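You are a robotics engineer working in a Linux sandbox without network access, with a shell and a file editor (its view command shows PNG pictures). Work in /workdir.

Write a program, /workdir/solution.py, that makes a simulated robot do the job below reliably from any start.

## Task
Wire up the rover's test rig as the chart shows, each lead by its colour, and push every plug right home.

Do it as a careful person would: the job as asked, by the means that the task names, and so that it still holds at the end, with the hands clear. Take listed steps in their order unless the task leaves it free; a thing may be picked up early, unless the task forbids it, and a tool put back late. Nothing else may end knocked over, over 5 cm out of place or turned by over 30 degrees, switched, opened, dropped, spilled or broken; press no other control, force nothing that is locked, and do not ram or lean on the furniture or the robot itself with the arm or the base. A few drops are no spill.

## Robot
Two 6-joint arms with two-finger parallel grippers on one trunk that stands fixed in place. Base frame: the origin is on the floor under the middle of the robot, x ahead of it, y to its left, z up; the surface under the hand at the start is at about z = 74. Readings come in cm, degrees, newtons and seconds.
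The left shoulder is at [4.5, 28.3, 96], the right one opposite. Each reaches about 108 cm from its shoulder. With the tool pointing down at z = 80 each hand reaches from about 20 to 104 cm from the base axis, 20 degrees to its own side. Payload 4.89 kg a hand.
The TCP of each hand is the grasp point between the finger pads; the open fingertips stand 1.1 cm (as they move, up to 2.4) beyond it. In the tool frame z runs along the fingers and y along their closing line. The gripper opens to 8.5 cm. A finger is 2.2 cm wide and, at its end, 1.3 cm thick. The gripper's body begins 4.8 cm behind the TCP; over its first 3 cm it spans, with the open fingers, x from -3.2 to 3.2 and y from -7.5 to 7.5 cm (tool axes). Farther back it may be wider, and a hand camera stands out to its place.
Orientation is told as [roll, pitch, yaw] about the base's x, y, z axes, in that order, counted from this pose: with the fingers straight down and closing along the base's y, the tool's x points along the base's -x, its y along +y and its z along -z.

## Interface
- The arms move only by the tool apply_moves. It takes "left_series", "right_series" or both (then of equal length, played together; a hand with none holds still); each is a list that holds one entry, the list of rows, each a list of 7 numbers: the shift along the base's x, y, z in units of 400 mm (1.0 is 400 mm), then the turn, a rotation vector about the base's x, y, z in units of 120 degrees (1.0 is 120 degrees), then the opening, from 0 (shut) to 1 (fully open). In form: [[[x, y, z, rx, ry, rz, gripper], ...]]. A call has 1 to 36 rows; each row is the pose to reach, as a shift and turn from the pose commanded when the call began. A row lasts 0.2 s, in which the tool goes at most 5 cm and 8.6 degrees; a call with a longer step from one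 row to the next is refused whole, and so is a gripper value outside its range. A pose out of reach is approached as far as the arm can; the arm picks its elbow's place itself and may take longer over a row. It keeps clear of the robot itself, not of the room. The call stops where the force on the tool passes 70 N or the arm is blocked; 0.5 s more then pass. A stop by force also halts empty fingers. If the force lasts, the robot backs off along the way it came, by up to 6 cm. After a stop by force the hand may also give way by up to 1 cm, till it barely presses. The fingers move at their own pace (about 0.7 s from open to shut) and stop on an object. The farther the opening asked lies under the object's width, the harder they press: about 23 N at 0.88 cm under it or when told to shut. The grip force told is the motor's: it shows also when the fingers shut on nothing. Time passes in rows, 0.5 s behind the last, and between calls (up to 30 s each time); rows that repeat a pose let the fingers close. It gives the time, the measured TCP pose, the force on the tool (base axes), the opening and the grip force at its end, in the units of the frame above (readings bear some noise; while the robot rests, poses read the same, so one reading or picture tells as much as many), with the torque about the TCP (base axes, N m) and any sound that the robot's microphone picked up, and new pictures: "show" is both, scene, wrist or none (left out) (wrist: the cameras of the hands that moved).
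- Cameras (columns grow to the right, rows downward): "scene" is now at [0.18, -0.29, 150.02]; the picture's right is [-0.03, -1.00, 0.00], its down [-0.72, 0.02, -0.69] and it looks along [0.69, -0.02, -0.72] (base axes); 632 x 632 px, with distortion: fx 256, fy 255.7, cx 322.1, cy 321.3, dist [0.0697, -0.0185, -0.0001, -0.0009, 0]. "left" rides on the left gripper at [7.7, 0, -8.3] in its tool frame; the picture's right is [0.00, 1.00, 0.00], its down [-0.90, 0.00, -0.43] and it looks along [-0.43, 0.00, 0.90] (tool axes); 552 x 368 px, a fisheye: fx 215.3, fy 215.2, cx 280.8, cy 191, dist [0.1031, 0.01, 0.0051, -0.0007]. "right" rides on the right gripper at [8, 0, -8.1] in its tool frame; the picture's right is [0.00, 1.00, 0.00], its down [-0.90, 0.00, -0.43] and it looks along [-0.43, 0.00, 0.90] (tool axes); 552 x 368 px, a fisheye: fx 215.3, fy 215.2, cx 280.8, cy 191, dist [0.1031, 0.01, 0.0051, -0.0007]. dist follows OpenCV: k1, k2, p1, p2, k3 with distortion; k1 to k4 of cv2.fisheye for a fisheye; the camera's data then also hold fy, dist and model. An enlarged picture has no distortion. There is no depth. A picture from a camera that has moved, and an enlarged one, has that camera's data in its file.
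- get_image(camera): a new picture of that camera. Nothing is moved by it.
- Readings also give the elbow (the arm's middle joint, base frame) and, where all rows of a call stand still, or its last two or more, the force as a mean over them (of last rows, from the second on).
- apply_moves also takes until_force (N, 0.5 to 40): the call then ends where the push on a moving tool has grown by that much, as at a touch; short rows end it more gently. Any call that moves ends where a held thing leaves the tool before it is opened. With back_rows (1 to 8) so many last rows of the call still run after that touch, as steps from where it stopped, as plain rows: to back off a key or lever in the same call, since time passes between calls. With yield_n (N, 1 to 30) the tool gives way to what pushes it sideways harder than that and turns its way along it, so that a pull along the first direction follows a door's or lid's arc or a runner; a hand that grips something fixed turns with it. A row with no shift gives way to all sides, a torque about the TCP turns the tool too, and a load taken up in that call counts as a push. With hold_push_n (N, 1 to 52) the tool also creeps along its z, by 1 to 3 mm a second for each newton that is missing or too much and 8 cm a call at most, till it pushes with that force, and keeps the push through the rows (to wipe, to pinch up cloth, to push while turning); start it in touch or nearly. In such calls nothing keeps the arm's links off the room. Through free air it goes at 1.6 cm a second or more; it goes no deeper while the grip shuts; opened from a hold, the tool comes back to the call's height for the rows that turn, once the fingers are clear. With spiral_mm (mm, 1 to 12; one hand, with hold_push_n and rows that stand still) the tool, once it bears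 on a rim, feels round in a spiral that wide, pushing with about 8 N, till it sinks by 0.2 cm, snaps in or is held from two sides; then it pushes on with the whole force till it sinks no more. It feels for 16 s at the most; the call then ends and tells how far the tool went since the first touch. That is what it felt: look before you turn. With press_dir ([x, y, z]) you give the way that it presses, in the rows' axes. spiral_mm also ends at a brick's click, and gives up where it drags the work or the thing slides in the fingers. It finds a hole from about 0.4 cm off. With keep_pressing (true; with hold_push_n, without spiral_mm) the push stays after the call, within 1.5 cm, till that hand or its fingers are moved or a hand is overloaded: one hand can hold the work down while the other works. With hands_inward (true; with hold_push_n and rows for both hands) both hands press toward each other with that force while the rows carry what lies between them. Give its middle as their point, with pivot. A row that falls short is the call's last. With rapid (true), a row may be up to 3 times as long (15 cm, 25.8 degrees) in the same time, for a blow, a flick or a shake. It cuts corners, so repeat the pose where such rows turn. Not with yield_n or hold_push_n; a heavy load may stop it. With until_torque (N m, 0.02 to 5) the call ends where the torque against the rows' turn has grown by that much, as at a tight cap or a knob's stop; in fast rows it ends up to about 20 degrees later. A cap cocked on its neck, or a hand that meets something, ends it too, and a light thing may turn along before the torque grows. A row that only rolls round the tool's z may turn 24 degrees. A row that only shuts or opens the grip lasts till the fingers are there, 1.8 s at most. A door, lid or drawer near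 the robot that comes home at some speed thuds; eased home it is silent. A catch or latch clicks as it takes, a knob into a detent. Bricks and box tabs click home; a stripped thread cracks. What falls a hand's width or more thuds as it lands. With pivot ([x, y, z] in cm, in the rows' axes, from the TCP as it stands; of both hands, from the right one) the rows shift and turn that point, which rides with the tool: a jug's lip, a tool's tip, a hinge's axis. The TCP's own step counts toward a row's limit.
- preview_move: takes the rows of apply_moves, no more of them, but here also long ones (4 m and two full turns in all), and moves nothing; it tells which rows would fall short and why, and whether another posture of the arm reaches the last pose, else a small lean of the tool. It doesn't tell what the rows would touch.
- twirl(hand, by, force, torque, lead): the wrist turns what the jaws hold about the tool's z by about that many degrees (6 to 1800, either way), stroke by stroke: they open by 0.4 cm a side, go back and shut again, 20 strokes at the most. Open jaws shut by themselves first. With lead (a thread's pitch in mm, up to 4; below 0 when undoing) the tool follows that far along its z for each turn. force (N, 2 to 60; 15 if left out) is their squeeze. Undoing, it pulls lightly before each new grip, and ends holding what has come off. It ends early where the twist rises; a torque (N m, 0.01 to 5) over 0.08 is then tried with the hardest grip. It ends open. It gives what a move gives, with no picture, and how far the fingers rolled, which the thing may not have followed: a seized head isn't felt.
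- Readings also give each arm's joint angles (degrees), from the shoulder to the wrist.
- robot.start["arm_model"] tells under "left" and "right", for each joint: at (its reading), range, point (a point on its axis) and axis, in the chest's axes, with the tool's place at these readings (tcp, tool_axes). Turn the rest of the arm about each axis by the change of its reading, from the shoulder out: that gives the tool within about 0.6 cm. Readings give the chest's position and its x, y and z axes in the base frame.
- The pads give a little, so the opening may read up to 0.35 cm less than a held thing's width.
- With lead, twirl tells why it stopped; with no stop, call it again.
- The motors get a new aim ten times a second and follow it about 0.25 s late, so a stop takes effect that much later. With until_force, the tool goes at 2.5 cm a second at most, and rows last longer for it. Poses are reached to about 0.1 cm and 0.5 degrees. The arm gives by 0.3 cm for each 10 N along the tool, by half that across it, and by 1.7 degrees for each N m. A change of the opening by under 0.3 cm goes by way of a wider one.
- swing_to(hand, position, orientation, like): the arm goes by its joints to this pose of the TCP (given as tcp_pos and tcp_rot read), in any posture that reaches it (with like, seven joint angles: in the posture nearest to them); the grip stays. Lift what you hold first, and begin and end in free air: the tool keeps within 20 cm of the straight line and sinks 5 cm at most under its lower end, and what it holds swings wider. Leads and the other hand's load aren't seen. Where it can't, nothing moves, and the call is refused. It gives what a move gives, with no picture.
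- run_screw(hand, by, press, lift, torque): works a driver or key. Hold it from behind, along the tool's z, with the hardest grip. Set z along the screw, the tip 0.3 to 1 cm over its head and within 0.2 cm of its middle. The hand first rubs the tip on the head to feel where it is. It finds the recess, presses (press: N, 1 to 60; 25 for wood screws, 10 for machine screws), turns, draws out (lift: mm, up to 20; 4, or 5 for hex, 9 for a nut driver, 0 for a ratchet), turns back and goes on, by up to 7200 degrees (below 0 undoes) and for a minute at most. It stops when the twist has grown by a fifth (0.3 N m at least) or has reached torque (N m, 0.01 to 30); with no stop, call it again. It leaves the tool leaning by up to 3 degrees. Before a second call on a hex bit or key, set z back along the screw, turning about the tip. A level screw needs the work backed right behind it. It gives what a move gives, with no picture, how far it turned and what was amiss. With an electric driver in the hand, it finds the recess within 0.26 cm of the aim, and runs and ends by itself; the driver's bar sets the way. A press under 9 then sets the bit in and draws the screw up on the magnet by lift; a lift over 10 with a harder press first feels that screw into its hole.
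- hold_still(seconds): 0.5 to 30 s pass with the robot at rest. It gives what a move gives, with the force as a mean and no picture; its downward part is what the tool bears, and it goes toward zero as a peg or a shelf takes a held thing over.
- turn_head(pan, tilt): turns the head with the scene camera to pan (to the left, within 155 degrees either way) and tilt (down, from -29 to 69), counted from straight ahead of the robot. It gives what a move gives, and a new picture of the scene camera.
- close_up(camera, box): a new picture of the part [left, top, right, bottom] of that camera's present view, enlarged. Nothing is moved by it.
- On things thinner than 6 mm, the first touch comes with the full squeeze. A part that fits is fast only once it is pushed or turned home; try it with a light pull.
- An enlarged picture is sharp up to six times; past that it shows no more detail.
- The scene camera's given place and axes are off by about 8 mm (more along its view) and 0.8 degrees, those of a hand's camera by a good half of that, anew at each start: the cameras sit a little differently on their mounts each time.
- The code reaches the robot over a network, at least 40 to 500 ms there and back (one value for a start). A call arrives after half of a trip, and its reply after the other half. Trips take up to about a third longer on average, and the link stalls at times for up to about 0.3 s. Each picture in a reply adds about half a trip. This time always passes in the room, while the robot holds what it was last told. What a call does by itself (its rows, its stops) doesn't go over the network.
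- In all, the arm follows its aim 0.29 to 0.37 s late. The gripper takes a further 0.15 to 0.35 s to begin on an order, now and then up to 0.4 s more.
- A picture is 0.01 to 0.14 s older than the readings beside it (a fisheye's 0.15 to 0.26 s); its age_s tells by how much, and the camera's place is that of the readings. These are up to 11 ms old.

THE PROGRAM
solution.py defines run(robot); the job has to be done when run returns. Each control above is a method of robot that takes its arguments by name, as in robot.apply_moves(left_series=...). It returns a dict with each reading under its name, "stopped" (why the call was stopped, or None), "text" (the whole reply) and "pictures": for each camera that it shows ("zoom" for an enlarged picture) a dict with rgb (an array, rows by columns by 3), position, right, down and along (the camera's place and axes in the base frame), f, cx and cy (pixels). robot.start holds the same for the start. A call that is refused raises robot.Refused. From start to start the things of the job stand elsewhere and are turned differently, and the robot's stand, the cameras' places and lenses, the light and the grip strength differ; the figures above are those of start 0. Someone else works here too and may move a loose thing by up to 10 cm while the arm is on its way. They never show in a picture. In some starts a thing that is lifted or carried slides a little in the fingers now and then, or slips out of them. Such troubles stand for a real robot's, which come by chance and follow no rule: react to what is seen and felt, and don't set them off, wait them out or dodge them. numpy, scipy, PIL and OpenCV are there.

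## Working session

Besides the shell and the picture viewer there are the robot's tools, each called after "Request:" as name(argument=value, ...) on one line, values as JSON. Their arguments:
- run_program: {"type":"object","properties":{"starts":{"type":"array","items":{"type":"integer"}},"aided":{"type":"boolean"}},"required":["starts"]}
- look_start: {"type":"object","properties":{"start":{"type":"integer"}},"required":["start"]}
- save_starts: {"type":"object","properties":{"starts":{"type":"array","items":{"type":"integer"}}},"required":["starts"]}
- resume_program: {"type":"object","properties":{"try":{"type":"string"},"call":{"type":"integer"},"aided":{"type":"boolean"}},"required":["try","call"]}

Start 0 reads:
time_s: 0.0
left_tcp_pos: [56.79, 23.11, 104.24]
left_tcp_rot: [0.0, 0.0, 0.1]
left_contact_force: [-0.2, 0.1, -0.6]
left_ft_torque: [0.0, 0.03, -0.02]
left_finger_gap: 8.53
left_gripper_force: 0.1
left_joint angles: [6.1, 6.2, 0.0, 98.4, 104.5, 90.0, 6.1]
left_elbow: [10.3, 40.71, 138.27]
right_tcp_pos: [65.41, -36.9, 101.03]
right_tcp_rot: [-0.1, 0.0, 0.1]
right_contact_force: [-0.6, -0.5, 0.0]
right_ft_torque: [0.01, -0.04, -0.02]
right_finger_gap: 8.52
right_gripper_force: 0.1
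right_joint angles: [-8.0, 14.7, 0.0, 93.0, 107.7, 90.1, -8.1]
right_elbow: [16.87, -42.94, 137.07]
chest position: [0.01, 0.0, 96.01]
chest axes: [[1.0, 0.0004, 0.0], [-0.0004, 1.0, 0.0], [0.0, 0.0, 1.0]]
head pan, tilt: [-1.9, 46.0]
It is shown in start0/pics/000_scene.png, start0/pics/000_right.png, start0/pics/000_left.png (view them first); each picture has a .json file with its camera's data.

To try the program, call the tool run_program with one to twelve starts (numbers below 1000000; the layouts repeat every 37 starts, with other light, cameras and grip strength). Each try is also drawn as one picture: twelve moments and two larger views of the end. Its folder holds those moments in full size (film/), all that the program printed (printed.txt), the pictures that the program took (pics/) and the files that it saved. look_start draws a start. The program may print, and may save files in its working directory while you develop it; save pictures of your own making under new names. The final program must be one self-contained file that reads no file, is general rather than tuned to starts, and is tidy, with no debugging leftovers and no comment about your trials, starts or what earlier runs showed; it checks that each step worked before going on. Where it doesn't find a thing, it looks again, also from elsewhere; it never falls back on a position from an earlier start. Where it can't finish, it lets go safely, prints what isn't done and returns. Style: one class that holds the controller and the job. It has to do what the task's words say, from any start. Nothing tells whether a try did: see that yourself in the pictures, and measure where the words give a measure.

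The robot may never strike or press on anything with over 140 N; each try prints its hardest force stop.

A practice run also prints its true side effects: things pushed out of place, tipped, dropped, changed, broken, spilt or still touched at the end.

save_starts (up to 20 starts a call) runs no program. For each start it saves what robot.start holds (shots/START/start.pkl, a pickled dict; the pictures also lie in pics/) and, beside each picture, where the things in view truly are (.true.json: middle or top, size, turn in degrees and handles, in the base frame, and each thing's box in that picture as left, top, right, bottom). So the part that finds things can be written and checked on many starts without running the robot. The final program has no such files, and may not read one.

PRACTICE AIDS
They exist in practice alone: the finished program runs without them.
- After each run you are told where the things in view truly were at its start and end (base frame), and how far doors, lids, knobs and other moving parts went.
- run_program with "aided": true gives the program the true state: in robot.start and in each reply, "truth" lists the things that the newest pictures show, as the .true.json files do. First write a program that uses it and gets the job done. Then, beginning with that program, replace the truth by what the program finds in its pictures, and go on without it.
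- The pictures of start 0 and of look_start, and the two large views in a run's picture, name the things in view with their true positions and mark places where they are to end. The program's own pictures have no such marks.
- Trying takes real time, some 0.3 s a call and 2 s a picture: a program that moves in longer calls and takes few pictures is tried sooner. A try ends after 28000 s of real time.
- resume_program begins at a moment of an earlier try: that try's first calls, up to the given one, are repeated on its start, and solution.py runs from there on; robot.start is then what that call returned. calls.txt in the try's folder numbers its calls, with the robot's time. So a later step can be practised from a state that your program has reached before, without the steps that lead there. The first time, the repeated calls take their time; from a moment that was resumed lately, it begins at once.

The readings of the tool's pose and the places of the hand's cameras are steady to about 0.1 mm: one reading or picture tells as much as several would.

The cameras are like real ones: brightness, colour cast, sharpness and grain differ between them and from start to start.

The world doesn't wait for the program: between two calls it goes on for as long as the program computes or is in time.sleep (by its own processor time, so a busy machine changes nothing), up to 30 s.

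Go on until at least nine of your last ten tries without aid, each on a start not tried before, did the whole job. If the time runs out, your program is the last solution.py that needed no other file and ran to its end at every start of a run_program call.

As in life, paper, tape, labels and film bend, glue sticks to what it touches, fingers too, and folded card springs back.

```bash
cd /workdir; ls -laR . | head -50; cat start0/pics/*.json; nproc; free -g; python3 -V
```

```text
.:
total 16
drwxr-xr-x  4 agent agent 4096 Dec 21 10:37 .
drwxr-xr-x 22 root  root  4096 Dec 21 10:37 ..
drwxr-xr-x  2 agent agent 4096 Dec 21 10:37 pics
drwxr-xr-x  3 agent agent 4096 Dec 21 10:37 start0

./pics:
total 8
drwxr-xr-x 2 agent agent 4096 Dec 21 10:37 .
drwxr-xr-x 4 agent agent 4096 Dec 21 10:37 ..

./start0:
total 12
drwxr-xr-x 3 agent agent 4096 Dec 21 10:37 .
drwxr-xr-x 4 agent agent 4096 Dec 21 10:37 ..
drwxr-xr-x 2 agent agent 4096 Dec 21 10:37 pics

./start0/pics:
total 960
drwxr-xr-x 2 agent agent   4096 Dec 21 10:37 .
drwxr-xr-x 3 agent agent   4096 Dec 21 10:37 ..
-rw-r--r-- 1 agent agent    268 Jan  1  1970 000_left.json
-rw-r--r-- 1 agent agent 248493 Jan  1  1970 000_left.png
-rw-r--r-- 1 agent agent    266 Jan  1  1970 000_right.json
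-rw-r--r-- 1 agent agent 251971 Jan  1  1970 000_right.png
-rw-r--r-- 1 agent agent    273 Jan  1  1970 000_scene.json
-rw-r--r-- 1 agent agent 457075 Jan  1  1970 000_scene.png
{"position": [49.1, 23.17, 112.61], "right": [0.0005, 1.0, -0.0005], "down": [0.9021, -0.0001, 0.4316], "along": [0.4316, -0.0006, -0.9021], "f": 215.3, "cx": 280.8, "cy": 191.0, "fy": 215.2, "dist": [0.1031, 0.01, 0.0051, -0.0007], "model": "fisheye", "age_s": 0.235}{"position": [57.39, -36.91, 109.19], "right": [0.0004, 1.0, -0.0029], "down": [0.9018, 0.001, 0.432], "along": [0.432, -0.0028, -0.9018], "f": 215.3, "cx": 280.8, "cy": 191.0, "fy": 215.2, "dist": [0.1031, 0.01, 0.0051, -0.0007], "model": "fisheye", "age_s": 0.217}{"position": [0.18, -0.29, 150.02], "right": [-0.0326, -0.9995, 0.0], "down": [-0.7186, 0.0235, -0.695], "along": [0.6946, -0.0227, -0.719], "f": 256.0, "cx": 322.1, "cy": 321.3, "fy": 255.7, "dist": [0.0697, -0.0185, -0.0001, -0.0009, 0], "model": "radial", "age_s": 0.03}2
               total        used        free      shared  buff/cache   available
Mem:               3           0           3           0           0           3
Swap:              0           0           0
Python 3.13.15
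```

View /workdir/start0/pics/000_scene.png

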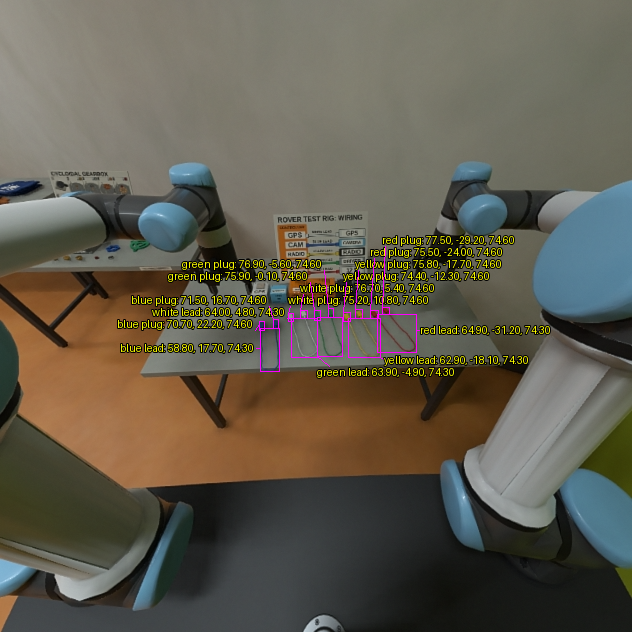

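View /workdir/start0/pics/000_right.png

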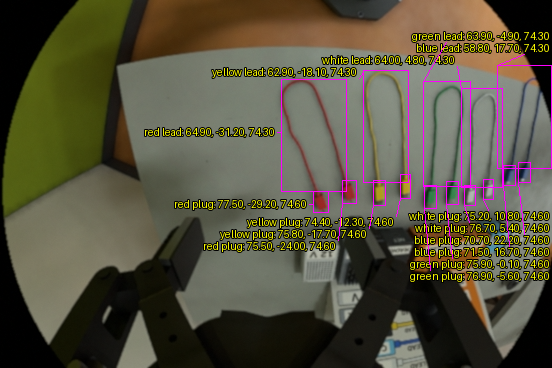

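View /workdir/start0/pics/000_left.png

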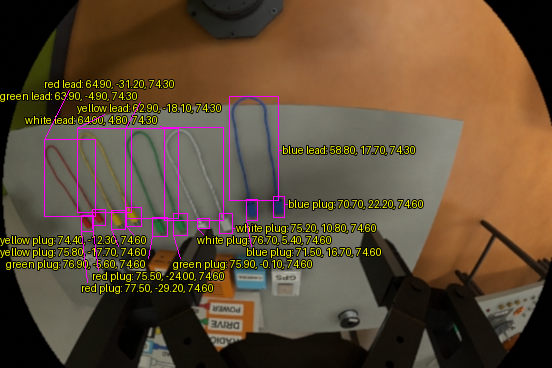

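Request:
save_starts(starts=[0,1,2,3,4,5,6,7,8,9,10,11,12,13,14,15,16,17,18,19])

```text
shots/0: start.pkl, pics/000_scene.true.json, pics/000_right.true.json, pics/000_left.true.json
shots/1: start.pkl, pics/000_scene.true.json, pics/000_right.true.json, pics/000_left.true.json
shots/2: start.pkl, pics/000_scene.true.json, pics/000_right.true.json, pics/000_left.true.json
shots/3: start.pkl, pics/000_scene.true.json, pics/000_right.true.json, pics/000_left.true.json
shots/4: start.pkl, pics/000_scene.true.json, pics/000_right.true.json, pics/000_left.true.json
shots/5: start.pkl, pics/000_scene.true.json, pics/000_right.true.json, pics/000_left.true.json
shots/6: start.pkl, pics/000_scene.true.json, pics/000_right.true.json, pics/000_left.true.json
shots/7: start.pkl, pics/000_scene.true.json, pics/000_right.true.json, pics/000_left.true.json
shots/8: start.pkl, pics/000_scene.true.json, pics/000_right.true.json, pics/000_left.true.json
shots/9: start.pkl, pics/000_scene.true.json, pics/000_right.true.json, pics/000_left.true.json
shots/10: start.pkl, pics/000_scene.true.json, pics/000_right.true.json, pics/000_left.true.json
shots/11: start.pkl, pics/000_scene.true.json, pics/000_right.true.json, pics/000_left.true.json
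shots/12: start.pkl, pics/000_scene.true.json, pics/000_right.true.json, pics/000_left.true.json
shots/13: start.pkl, pics/000_scene.true.json, pics/000_right.true.json, pics/000_left.true.json
shots/14: start.pkl, pics/000_scene.true.json, pics/000_right.true.json, pics/000_left.true.json
shots/15: start.pkl, pics/000_scene.true.json, pics/000_right.true.json, pics/000_left.true.json
shots/16: start.pkl, pics/000_scene.true.json, pics/000_right.true.json, pics/000_left.true.json
shots/17: start.pkl, pics/000_scene.true.json, pics/000_right.true.json, pics/000_left.true.json
shots/18: start.pkl, pics/000_scene.true.json, pics/000_right.true.json, pics/000_left.true.json
shots/19: start.pkl, pics/000_scene.true.json, pics/000_right.true.json, pics/000_left.true.json
```

Request:
look_start(start=1)

```text
time_s: 0.0
left_tcp_pos: [53.73, 15.97, 105.92]
left_tcp_rot: [0.0, 0.0, 0.0]
left_contact_force: [-0.9, -0.1, -0.3]
left_ft_torque: [-0.03, 0.01, 0.0]
left_finger_gap: 8.51
left_gripper_force: 0.2
left_joint angles: [14.3, 5.9, 0.0, 96.2, 102.1, 90.0, 14.3]
left_elbow: [10.2, 40.21, 138.23]
right_tcp_pos: [53.04, -18.19, 100.32]
right_tcp_rot: [0.0, 0.0, 0.0]
right_contact_force: [1.1, -0.4, 0.5]
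right_ft_torque: [0.0, 0.01, 0.03]
right_finger_gap: 8.52
right_gripper_force: 0.1
right_joint angles: [12.1, 5.8, 0.0, 104.8, 110.5, 90.0, 12.1]
right_elbow: [9.87, -40.27, 138.19]
chest position: [-0.0, -0.0, 96.02]
chest axes: [[1.0, 0.0, 0.0], [0.0, 1.0, 0.0], [0.0, 0.0, 1.0]]
head pan, tilt: [7.5, 46.3]
pictures: runs/002_start1/pics/000_scene.png, runs/002_start1/pics/000_right.png, runs/002_start1/pics/000_left.png
```

```bash
cd /workdir; ls -R shots/0 runs; cat shots/0/pics/000_scene.true.json; echo; python3 -c "
import pickle
d=pickle.load(open('shots/0/start.pkl','rb'))
for k,v in d.items():
    if k=='pictures':
        for c,p in v.items(): print(c,{a:(b if a!='rgb' else b.shape) for a,b in p.items()})
    else: print(k,':',v)
"; pip list 2>/dev/null
```

```text
runs:
002_start1

runs/002_start1:
pics

runs/002_start1/pics:
000_left.json
000_left.png
000_right.json
000_right.png
000_scene.json
000_scene.png

shots/0:
pics
start.pkl

shots/0/pics:
000_left.json
000_left.png
000_left.true.json
000_right.json
000_right.png
000_right.true.json
000_scene.json
000_scene.png
000_scene.true.json
{"time_s": 0.0, "things": [{"name": "white lead", "centre": [64.0, 4.8, 74.3], "corners": [[55.4, 4.6, 74.2], [57.4, 0.4, 74.2], [74.5, 4.8, 74.6], [73.0, 10.2, 74.6]], "top_z": 74.6, "box": [291, 318, 317, 357]}, {"name": "white plug", "centre": [75.2, 10.8, 74.6], "size": [1.8, 1.3, 4.9], "yaw": -75.0, "tilt": 90, "foot_top_z": [74.0, 75.3], "box": [288, 313, 293, 321]}, {"name": "white plug", "centre": [76.7, 5.4, 74.6], "size": [1.8, 1.3, 4.9], "yaw": -75.0, "tilt": 90, "foot_top_z": [74.0, 75.3], "box": [300, 310, 307, 318]}, {"name": "blue lead", "centre": [58.8, 17.7, 74.3], "corners": [[50.6, 19.0, 74.2], [50.9, 14.5, 74.2], [69.3, 16.3, 74.6], [68.5, 21.9, 74.6]],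 "top_z": 74.6, "box": [260, 328, 279, 371]}, {"name": "blue plug", "centre": [70.7, 22.2, 74.6], "size": [1.8, 1.3, 4.9], "yaw": -82.0, "tilt": 90, "foot_top_z": [74.0, 75.3], "box": [259, 321, 264, 330]}, {"name": "blue plug", "centre": [71.5, 16.7, 74.6], "size": [1.8, 1.3, 4.9], "yaw": -82.0, "tilt": 90, "foot_top_z": [74.0, 75.3], "box": [273, 319, 278, 328]}, {"name": "yellow lead", "centre": [62.9, -18.1, 74.3], "corners": [[54.9, -18.0, 74.2], [55.8, -22.2, 74.2], [73.4, -18.3, 74.6], [72.1, -12.9, 74.6]], "top_z": 74.6, "box": [348, 318, 380, 357]}, {"name": "yellow plug", "centre": [74.4, -12.3, 74.6], "size": [1.8, 1.3, 5.3], "yaw": -76.0, "tilt": 90, "foot_top_z": [74.0, 75.3], "box": [343, 312, 350, 321]}, {"name": "yellow plug", "centre": [75.8, -17.7, 74.6], "size": [1.8, 1.3, 5.3], "yaw": -76.0, "tilt": 90, "foot_top_z": [74.0, 75.3], "box": [355, 309, 362, 318]}, {"name": "green lead", "centre": [63.9, -4.9, 74.3], "corners": [[55.4, -4.3, 74.2], [57.0, -8.7, 74.2], [74.4, -6.0, 74.6], [73.5, -0.5, 74.6]], "top_z": 74.6, "box": [317, 317, 342, 356]}, {"name": "green plug", "centre": [75.9, -0.1, 74.6], "size": [1.8, 1.3, 5.3], "yaw": -80.0, "tilt": 90, "foot_top_z": [74.0, 75.3], "box": [314, 310, 320, 320]}, {"name": "green plug", "centre": [76.9, -5.6, 74.6], "size": [1.8, 1.3, 5.3], "yaw": -80.0, "tilt": 90, "foot_top_z": [74.0, 75.3], "box": [328, 308, 333, 317]}, {"name": "red lead", "centre": [64.9, -31.2, 74.3], "corners": [[56.5, -32.4, 74.2], [58.0, -36.0, 74.2], [75.4, -30.0, 74.6], [73.3, -24.8, 74.6]], "top_z": 74.6, "box": [377, 314, 416, 352]}, {"name": "red plug", "centre": [75.5, -24.0, 74.6], "size": [1.8, 1.3, 5.0], "yaw": -68.0, "tilt": 90, "foot_top_z": [74.0, 75.3], "box": [370, 310, 378, 318]}, {"name": "red plug", "centre": [77.5,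 -29.2, 74.6], "size": [1.8, 1.3, 5.0], "yaw": -68.0, "tilt": 90, "foot_top_z": [74.0, 75.3], "box": [382, 307, 389, 314]}]}
stopped : None
text : time_s: 0.0
left_tcp_pos: [56.79, 23.11, 104.24]
left_tcp_rot: [0.0, 0.0, 0.1]
left_contact_force: [-0.2, 0.1, -0.6]
left_ft_torque: [0.0, 0.03, -0.02]
left_finger_gap: 8.53
left_gripper_force: 0.1
left_joint angles: [6.1, 6.2, 0.0, 98.4, 104.5, 90.0, 6.1]
left_elbow: [10.3, 40.71, 138.27]
right_tcp_pos: [65.41, -36.9, 101.03]
right_tcp_rot: [-0.1, 0.0, 0.1]
right_contact_force: [-0.6, -0.5, 0.0]
right_ft_torque: [0.01, -0.04, -0.02]
right_finger_gap: 8.52
right_gripper_force: 0.1
right_joint angles: [-8.0, 14.7, 0.0, 93.0, 107.7, 90.1, -8.1]
right_elbow: [16.87, -42.94, 137.07]
chest position: [0.01, 0.0, 96.01]
chest axes: [[1.0, 0.0004, 0.0], [-0.0004, 1.0, 0.0], [0.0, 0.0, 1.0]]
head pan, tilt: [-1.9, 46.0]
time_s : 0.0
left_tcp_pos : [56.79, 23.11, 104.24]
left_tcp_rot : [0.0, 0.0, 0.1]
left_contact_force : [-0.2, 0.1, -0.6]
left_ft_torque : [0.0, 0.03, -0.02]
left_finger_gap : 8.53
left_gripper_force : 0.1
left_joint angles : [6.1, 6.2, 0.0, 98.4, 104.5, 90.0, 6.1]
left_elbow : [10.3, 40.71, 138.27]
right_tcp_pos : [65.41, -36.9, 101.03]
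right_tcp_rot : [-0.1, 0.0, 0.1]
right_contact_force : [-0.6, -0.5, 0.0]
right_ft_torque : [0.01, -0.04, -0.02]
right_finger_gap : 8.52
right_gripper_force : 0.1
right_joint angles : [-8.0, 14.7, 0.0, 93.0, 107.7, 90.1, -8.1]
right_elbow : [16.87, -42.94, 137.07]
chest position : [0.01, 0.0, 96.01]
chest axes : [[1.0, 0.0004, 0.0], [-0.0004, 1.0, 0.0], [0.0, 0.0, 1.0]]
head pan, tilt : [-1.9, 46.0]
scene {'position': array([  0.18,  -0.29, 150.02]), 'right': array([-0.0326, -0.9995,  0.    ]), 'down': array([-0.7186,  0.0235, -0.695 ]), 'along': array([ 0.6946, -0.0227, -0.719 ]), 'f': 256.0, 'cx': 322.1, 'cy': 321.3, 'fy': 255.7, 'dist': array([ 0.0697, -0.0185, -0.0001, -0.0009,  0.    ]), 'model': 'radial', 'age_s': 0.03, 'rgb': (632, 632, 3)}
right {'position': array([ 57.39, -36.91, 109.19]), 'right': array([ 4.0e-04,  1.0e+00, -2.9e-03]), 'down': array([0.9018, 0.001 , 0.432 ]), 'along': array([ 0.432 , -0.0028, -0.9018]), 'f': 215.3, 'cx': 280.8, 'cy': 191.0, 'fy': 215.2, 'dist': array([ 0.1031,  0.01  ,  0.0051, -0.0007]), 'model': 'fisheye', 'age_s': 0.217, 'rgb': (368, 552, 3)}
left {'position': array([ 49.1 ,  23.17, 112.61]), 'right': array([ 5.e-04,  1.e+00, -5.e-04]), 'down': array([ 9.021e-01, -1.000e-04,  4.316e-01]), 'along': array([ 4.316e-01, -6.000e-04, -9.021e-01]), 'f': 215.3, 'cx': 280.8, 'cy': 191.0, 'fy': 215.2, 'dist': array([ 0.1031,  0.01  ,  0.0051, -0.0007]), 'model': 'fisheye', 'age_s': 0.235, 'rgb': (368, 552, 3)}
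arm_model : {'left': {'at': [6.09, 6.16, 0.0, 98.37, 104.55, 89.98, 6.13], 'range': [[-170.0, 170.0], [-95.0, 112.0], [0.0, 0.0], [2.0, 164.0], [-66.0, 273.0], [-170.0, 170.0], [-175.0, 175.0]], 'point': [[6.0, 42.0, 0.0], [4.54, 28.28, 0.0], [4.54, 28.28, 0.0], [10.46, 40.82, 42.25], [48.19, 36.79, 32.42], [46.84, 24.16, 32.42], [56.79, 23.1, 22.42]], 'axis': [[0.0, 0.0, -1.0], [0.1062, 0.9944, 0.0], [0.0, 0.0, 0.0], [0.1062, 0.9944, 0.0], [-0.1062, -0.9944, 0.0], [0.9944, -0.1062, 0.0002], [-0.0002, 0.0003, 1.0]], 'slides': [False, False, False, False, False, False, False], 'tcp': [56.79, 23.09, 8.22], 'tool_axes': [[-1.0, -0.0006, -0.0002], [-0.0006, 1.0, -0.0003], [0.0002, -0.0003, -1.0]]}, 'right': {'at': [-8.04, 14.65, 0.0, 93.01, 107.73, 90.13, -8.09], 'range': [[-170.0, 170.0], [-95.0, 112.0], [0.0, 0.0], [2.0, 164.0], [-66.0, 273.0], [-170.0, 170.0], [-175.0, 175.0]], 'point': [[6.0, -42.0, 0.0], [7.93, -28.34, 0.0], [7.93, -28.34, 0.0], [16.74, -42.81, 41.12], [53.73, -48.04, 29.22], [55.51, -35.46, 29.22], [65.42, -36.89, 19.23]], 'axis': [[0.0, 0.0, 1.0], [0.1399, 0.9902, 0.0], [0.0, 0.0, 0.0], [0.1399, 0.9902, 0.0], [-0.1399, -0.9902, 0.0], [-0.9902, 0.1399, -0.0011], [0.0008, -0.0025, -1.0]], 'slides': [False, False, False, False, False, False, False], 'tcp': [65.43, -36.92, 5.03], 'tool_axes': [[-1.0, -0.0008, -0.0008], [-0.0008, 1.0, -0.0025], [0.0008, -0.0025, -1.0]]}}
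```

View /workdir/shots/0/pics/000_scene.png

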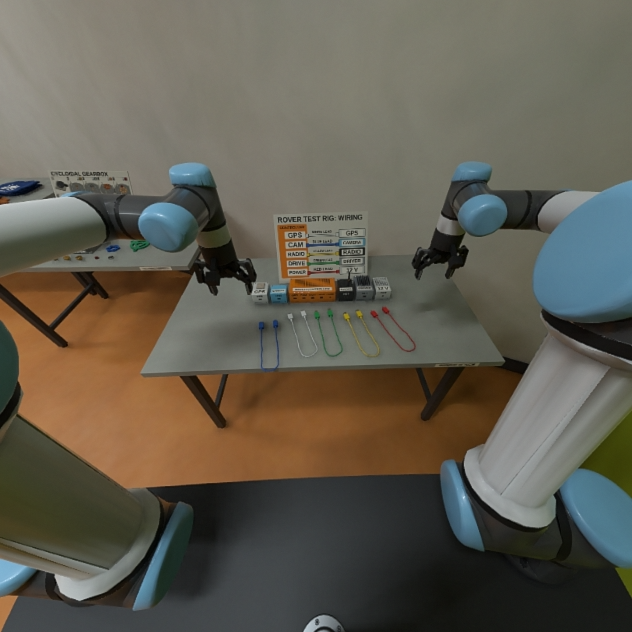

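View /workdir/runs/002_start1/pics/000_scene.png

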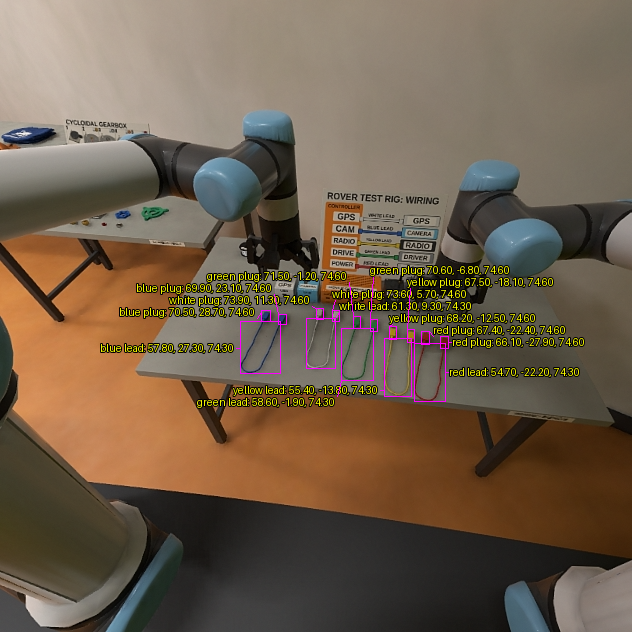

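```bash
cd /workdir; cat > solution.py <<'E'
import numpy as np
def run(robot):
    r=robot.close_up(camera="scene", box=[235,195,405,365])
    print(r['text']); print({k:v for k,v in r['pictures']['zoom'].items() if k!='rgb'}, r['pictures']['zoom']['rgb'].shape)
    print(r.get('truth'))
    r=robot.close_up(camera="scene", box=[270,200,376,306])
    r=robot.close_up(camera="scene", box=[240,260,320,340])
    r=robot.close_up(camera="scene", box=[320,260,400,340])
    r=robot.close_up(camera="left", box=[100,180,330,340])
    print(r['text']); print({k:v for k,v in r['pictures']['zoom'].items() if k!='rgb'}, r['pictures']['zoom']['rgb'].shape)
    print(dir(robot))
E
```

```text
(no output)
```

Request:
run_program(starts=[0], aided=true)

```text
start 0: the program ran to its end; ended at 2 s after 5 calls; force stops 0; side effects: none; picture: runs/003_start0/film.png
truly, at the start (base frame, cm): white lead middle [64.0, 4.8, 74.3]; white plug middle [75.2, 10.8, 74.6], turned -75.0 degrees; white plug middle [76.7, 5.4, 74.6], turned -75.0 degrees; blue lead middle [58.8, 17.7, 74.3]; blue plug middle [70.7, 22.2, 74.6], turned -82.0 degrees; blue plug middle [71.5, 16.7, 74.6], turned -82.0 degrees; yellow lead middle [62.9, -18.1, 74.3]; yellow plug middle [74.4, -12.3, 74.6], turned -76.0 degrees; yellow plug middle [75.8, -17.7, 74.6], turned -76.0 degrees; green lead middle [63.9, -4.9, 74.3]; green plug middle [75.9, -0.1, 74.6], turned -80.0 degrees; green plug middle [76.9, -5.6, 74.6], turned -80.0 degrees; red lead middle [64.9, -31.2, 74.3]; red plug middle [75.5, -24.0, 74.6], turned -68.0 degrees; red plug middle [77.5, -29.2, 74.6], turned -68.0 degrees
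truly, at the end (base frame, cm): white lead middle [64.0, 4.8, 74.3]; white plug middle [75.2, 10.8, 74.6], turned -75.0 degrees; white plug middle [76.7, 5.4, 74.6], turned -75.0 degrees; blue lead middle [58.8, 17.7, 74.3]; blue plug middle [70.7, 22.2, 74.6], turned -82.0 degrees; blue plug middle [71.5, 16.7, 74.6], turned -82.0 degrees; yellow lead middle [62.9, -18.1, 74.3]; yellow plug middle [74.4, -12.3, 74.6], turned -76.0 degrees; yellow plug middle [75.8, -17.7, 74.6], turned -76.0 degrees; green lead middle [63.9, -4.9, 74.3]; green plug middle [75.9, -0.1, 74.6], turned -80.0 degrees; green plug middle [76.9, -5.6, 74.6], turned -80.0 degrees; red lead middle [64.9, -31.2, 74.3]; red plug middle [75.5, -24.0, 74.6], turned -68.0 degrees; red plug middle [77.5, -29.2, 74.6], turned -68.0 degrees
0, 75.3]}, {'name': 'blue lead', 'centre': [58.8, 17.7, 74.3], 'corners': [[50.6, 19.0, 74.2], [50.9, 14.5, 74.2], [69.3, 16.3, 74.6], [68.5, 21.9, 74.6]], 'top_z': 74.6}, {'name': 'blue plug', 'centre': [70.7, 22.2, 74.6], 'size': [1.8, 1.3, 4.9], 'yaw': -82.0, 'tilt': 90, 'foot_top_z': [74.0, 75.3]}, {'name': 'blue plug', 'centre': [71.5, 16.7, 74.6], 'size': [1.8, 1.3, 4.9], 'yaw': -82.0, 'tilt': 90, 'foot_top_z': [74.0, 75.3]}, {'name': 'yellow lead', 'centre': [62.9, -18.1, 74.3], 'corners': [[54.9, -18.0, 74.2], [55.8, -22.2, 74.2], [73.4, -18.3, 74.6], [72.1, -12.9, 74.6]], 'top_z': 74.6}, {'name': 'yellow plug', 'centre': [74.4, -12.3, 74.6], 'size': [1.8, 1.3, 5.3], 'yaw': -76.0, 'tilt': 90, 'foot_top_z': [74.0, 75.3]}, {'name': 'yellow plug', 'centre': [75.8, -17.7, 74.6], 'size': [1.8, 1.3, 5.3], 'yaw': -76.0, 'tilt': 90, 'foot_top_z': [74.0, 75.3]}, {'name': 'green lead', 'centre': [63.9, -4.9, 74.3], 'corners': [[55.4, -4.3, 74.2], [57.0, -8.7, 74.2],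 [74.4, -6.0, 74.6], [73.5, -0.5, 74.6]], 'top_z': 74.6}, {'name': 'green plug', 'centre': [75.9, -0.1, 74.6], 'size': [1.8, 1.3, 5.3], 'yaw': -80.0, 'tilt': 90, 'foot_top_z': [74.0, 75.3]}, {'name': 'green plug', 'centre': [76.9, -5.6, 74.6], 'size': [1.8, 1.3, 5.3], 'yaw': -80.0, 'tilt': 90, 'foot_top_z': [74.0, 75.3]}, {'name': 'red lead', 'centre': [64.9, -31.2, 74.3], 'corners': [[56.5, -32.4, 74.2], [58.0, -36.0, 74.2], [75.4, -30.0, 74.6], [73.3, -24.8, 74.6]], 'top_z': 74.6}, {'name': 'red plug', 'centre': [75.5, -24.0, 74.6], 'size': [1.8, 1.3, 5.0], 'yaw': -68.0, 'tilt': 90, 'foot_top_z': [74.0, 75.3]}, {'name': 'red plug', 'centre': [77.5, -29.2, 74.6], 'size': [1.8, 1.3, 5.0], 'yaw': -68.0, 'tilt': 90, 'foot_top_z': [74.0, 75.3]}]
1.82 times; it has an f, cx and cy of its own
{'position': array([ 49.11,  23.15, 112.61]), 'right': array([ 5.e-04,  1.e+00, -5.e-04]), 'down': array([ 9.021e-01, -1.000e-04,  4.316e-01]), 'along': array([ 4.316e-01, -7.000e-04, -9.021e-01]), 'f': 392.0, 'cx': 449.8, 'cy': 102.3, 'age_s': 0.221} (552, 552, 3)
['Refused', '__class__', '__delattr__', '__dict__', '__dir__', '__doc__', '__eq__', '__firstlineno__', '__format__', '__ge__', '__getattr__', '__getattribute__', '__getstate__', '__gt__', '__hash__', '__init__', '__init_subclass__', '__le__', '__lt__', '__module__', '__ne__', '__new__', '__reduce__', '__reduce_ex__', '__repr__', '__setattr__', '__sizeof__', '__static_attributes__', '__str__', '__subclasshook__', '__weakref__', '_answer', '_n', 'start']
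```

```bash
cd /workdir; ls -R runs/003_start0; cat runs/003_start0/calls.txt; head -c 1500 runs/003_start0/printed.txt
```

```text
runs/003_start0:
calls.txt
film
film.png
pics
printed.txt
solution.py

runs/003_start0/film:
00_0s.png
01_0s.png
02_0s.png
03_0s.png
04_0s.png
05_0s.png
06_2s.png
07_2s.png
08_2s.png
09_2s.png
10_2s.png
11_2s.png

runs/003_start0/pics:
000_left.json
000_left.png
000_right.json
000_right.png
000_scene.json
000_scene.png
001_zoom.json
001_zoom.png
002_zoom.json
002_zoom.png
003_zoom.json
003_zoom.png
004_zoom.json
004_zoom.png
005_zoom.json
005_zoom.png
1 0.2 s close_up
2 0.6 s close_up
3 0.9 s close_up
4 1.2 s close_up
5 1.6 s close_up
3.75 times; it has an f, cx and cy of its own
{'position': array([  0.18,  -0.29, 150.02]), 'right': array([-0.0331, -0.9995,  0.    ]), 'down': array([-0.7186,  0.0238, -0.695 ]), 'along': array([ 0.6946, -0.023 , -0.719 ]), 'f': 960.7, 'cx': 323.3, 'cy': 467.6, 'age_s': 0.039} (632, 632, 3)
[{'name': 'white lead', 'centre': [64.0, 4.8, 74.3], 'corners': [[55.4, 4.6, 74.2], [57.4, 0.4, 74.2], [74.5, 4.8, 74.6], [73.0, 10.2, 74.6]], 'top_z': 74.6}, {'name': 'white plug', 'centre': [75.2, 10.8, 74.6], 'size': [1.8, 1.3, 4.9], 'yaw': -75.0, 'tilt': 90, 'foot_top_z': [74.0, 75.3]}, {'name': 'white plug', 'centre': [76.7, 5.4, 74.6], 'size': [1.8, 1.3, 4.9], 'yaw': -75.0, 'tilt': 90, 'foot_top_z': [74.0, 75.3]}, {'name': 'blue lead', 'centre': [58.8, 17.7, 74.3], 'corners': [[50.6, 19.0, 74.2], [50.9, 14.5, 74.2], [69.3, 16.3, 74.6], [68.5, 21.9, 74.6]], 'top_z': 74.6}, {'name': 'blue plug', 'centre': [70.7, 22.2, 74.6], 'size': [1.8, 1.3, 4.9], 'yaw': -82.0, 'tilt': 90, 'foot_top_z': [74.0, 75.3]}, {'name': 'blue plug', 'centre': [71.5, 16.7, 74.6], 'size': [1.8, 1.3, 4.9], 'yaw': -82.0, 'tilt': 90, 'foot_top_z':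 [74.0, 75.3]}, {'name': 'yellow lead', 'centre': [62.9, -18.1, 74.3], 'corners': [[54.9, -18.0, 74.2], [55.8, -22.2, 74.2], [73.4, -18.3, 74.6], [72.1, -12.9, 74.6]], 'top_z': 74.6}, {'name': 'yellow plug', 'centre': [74.4, -12.3, 74.6], 'size': [1.8, 1.3, 5.3], 'yaw': -76.0, 'tilt': 90, 'foot_top_z': [74.0, 75.3]}, {'name': 'yellow plug', 'centre': [75.8, -17.7, 74.6],
```

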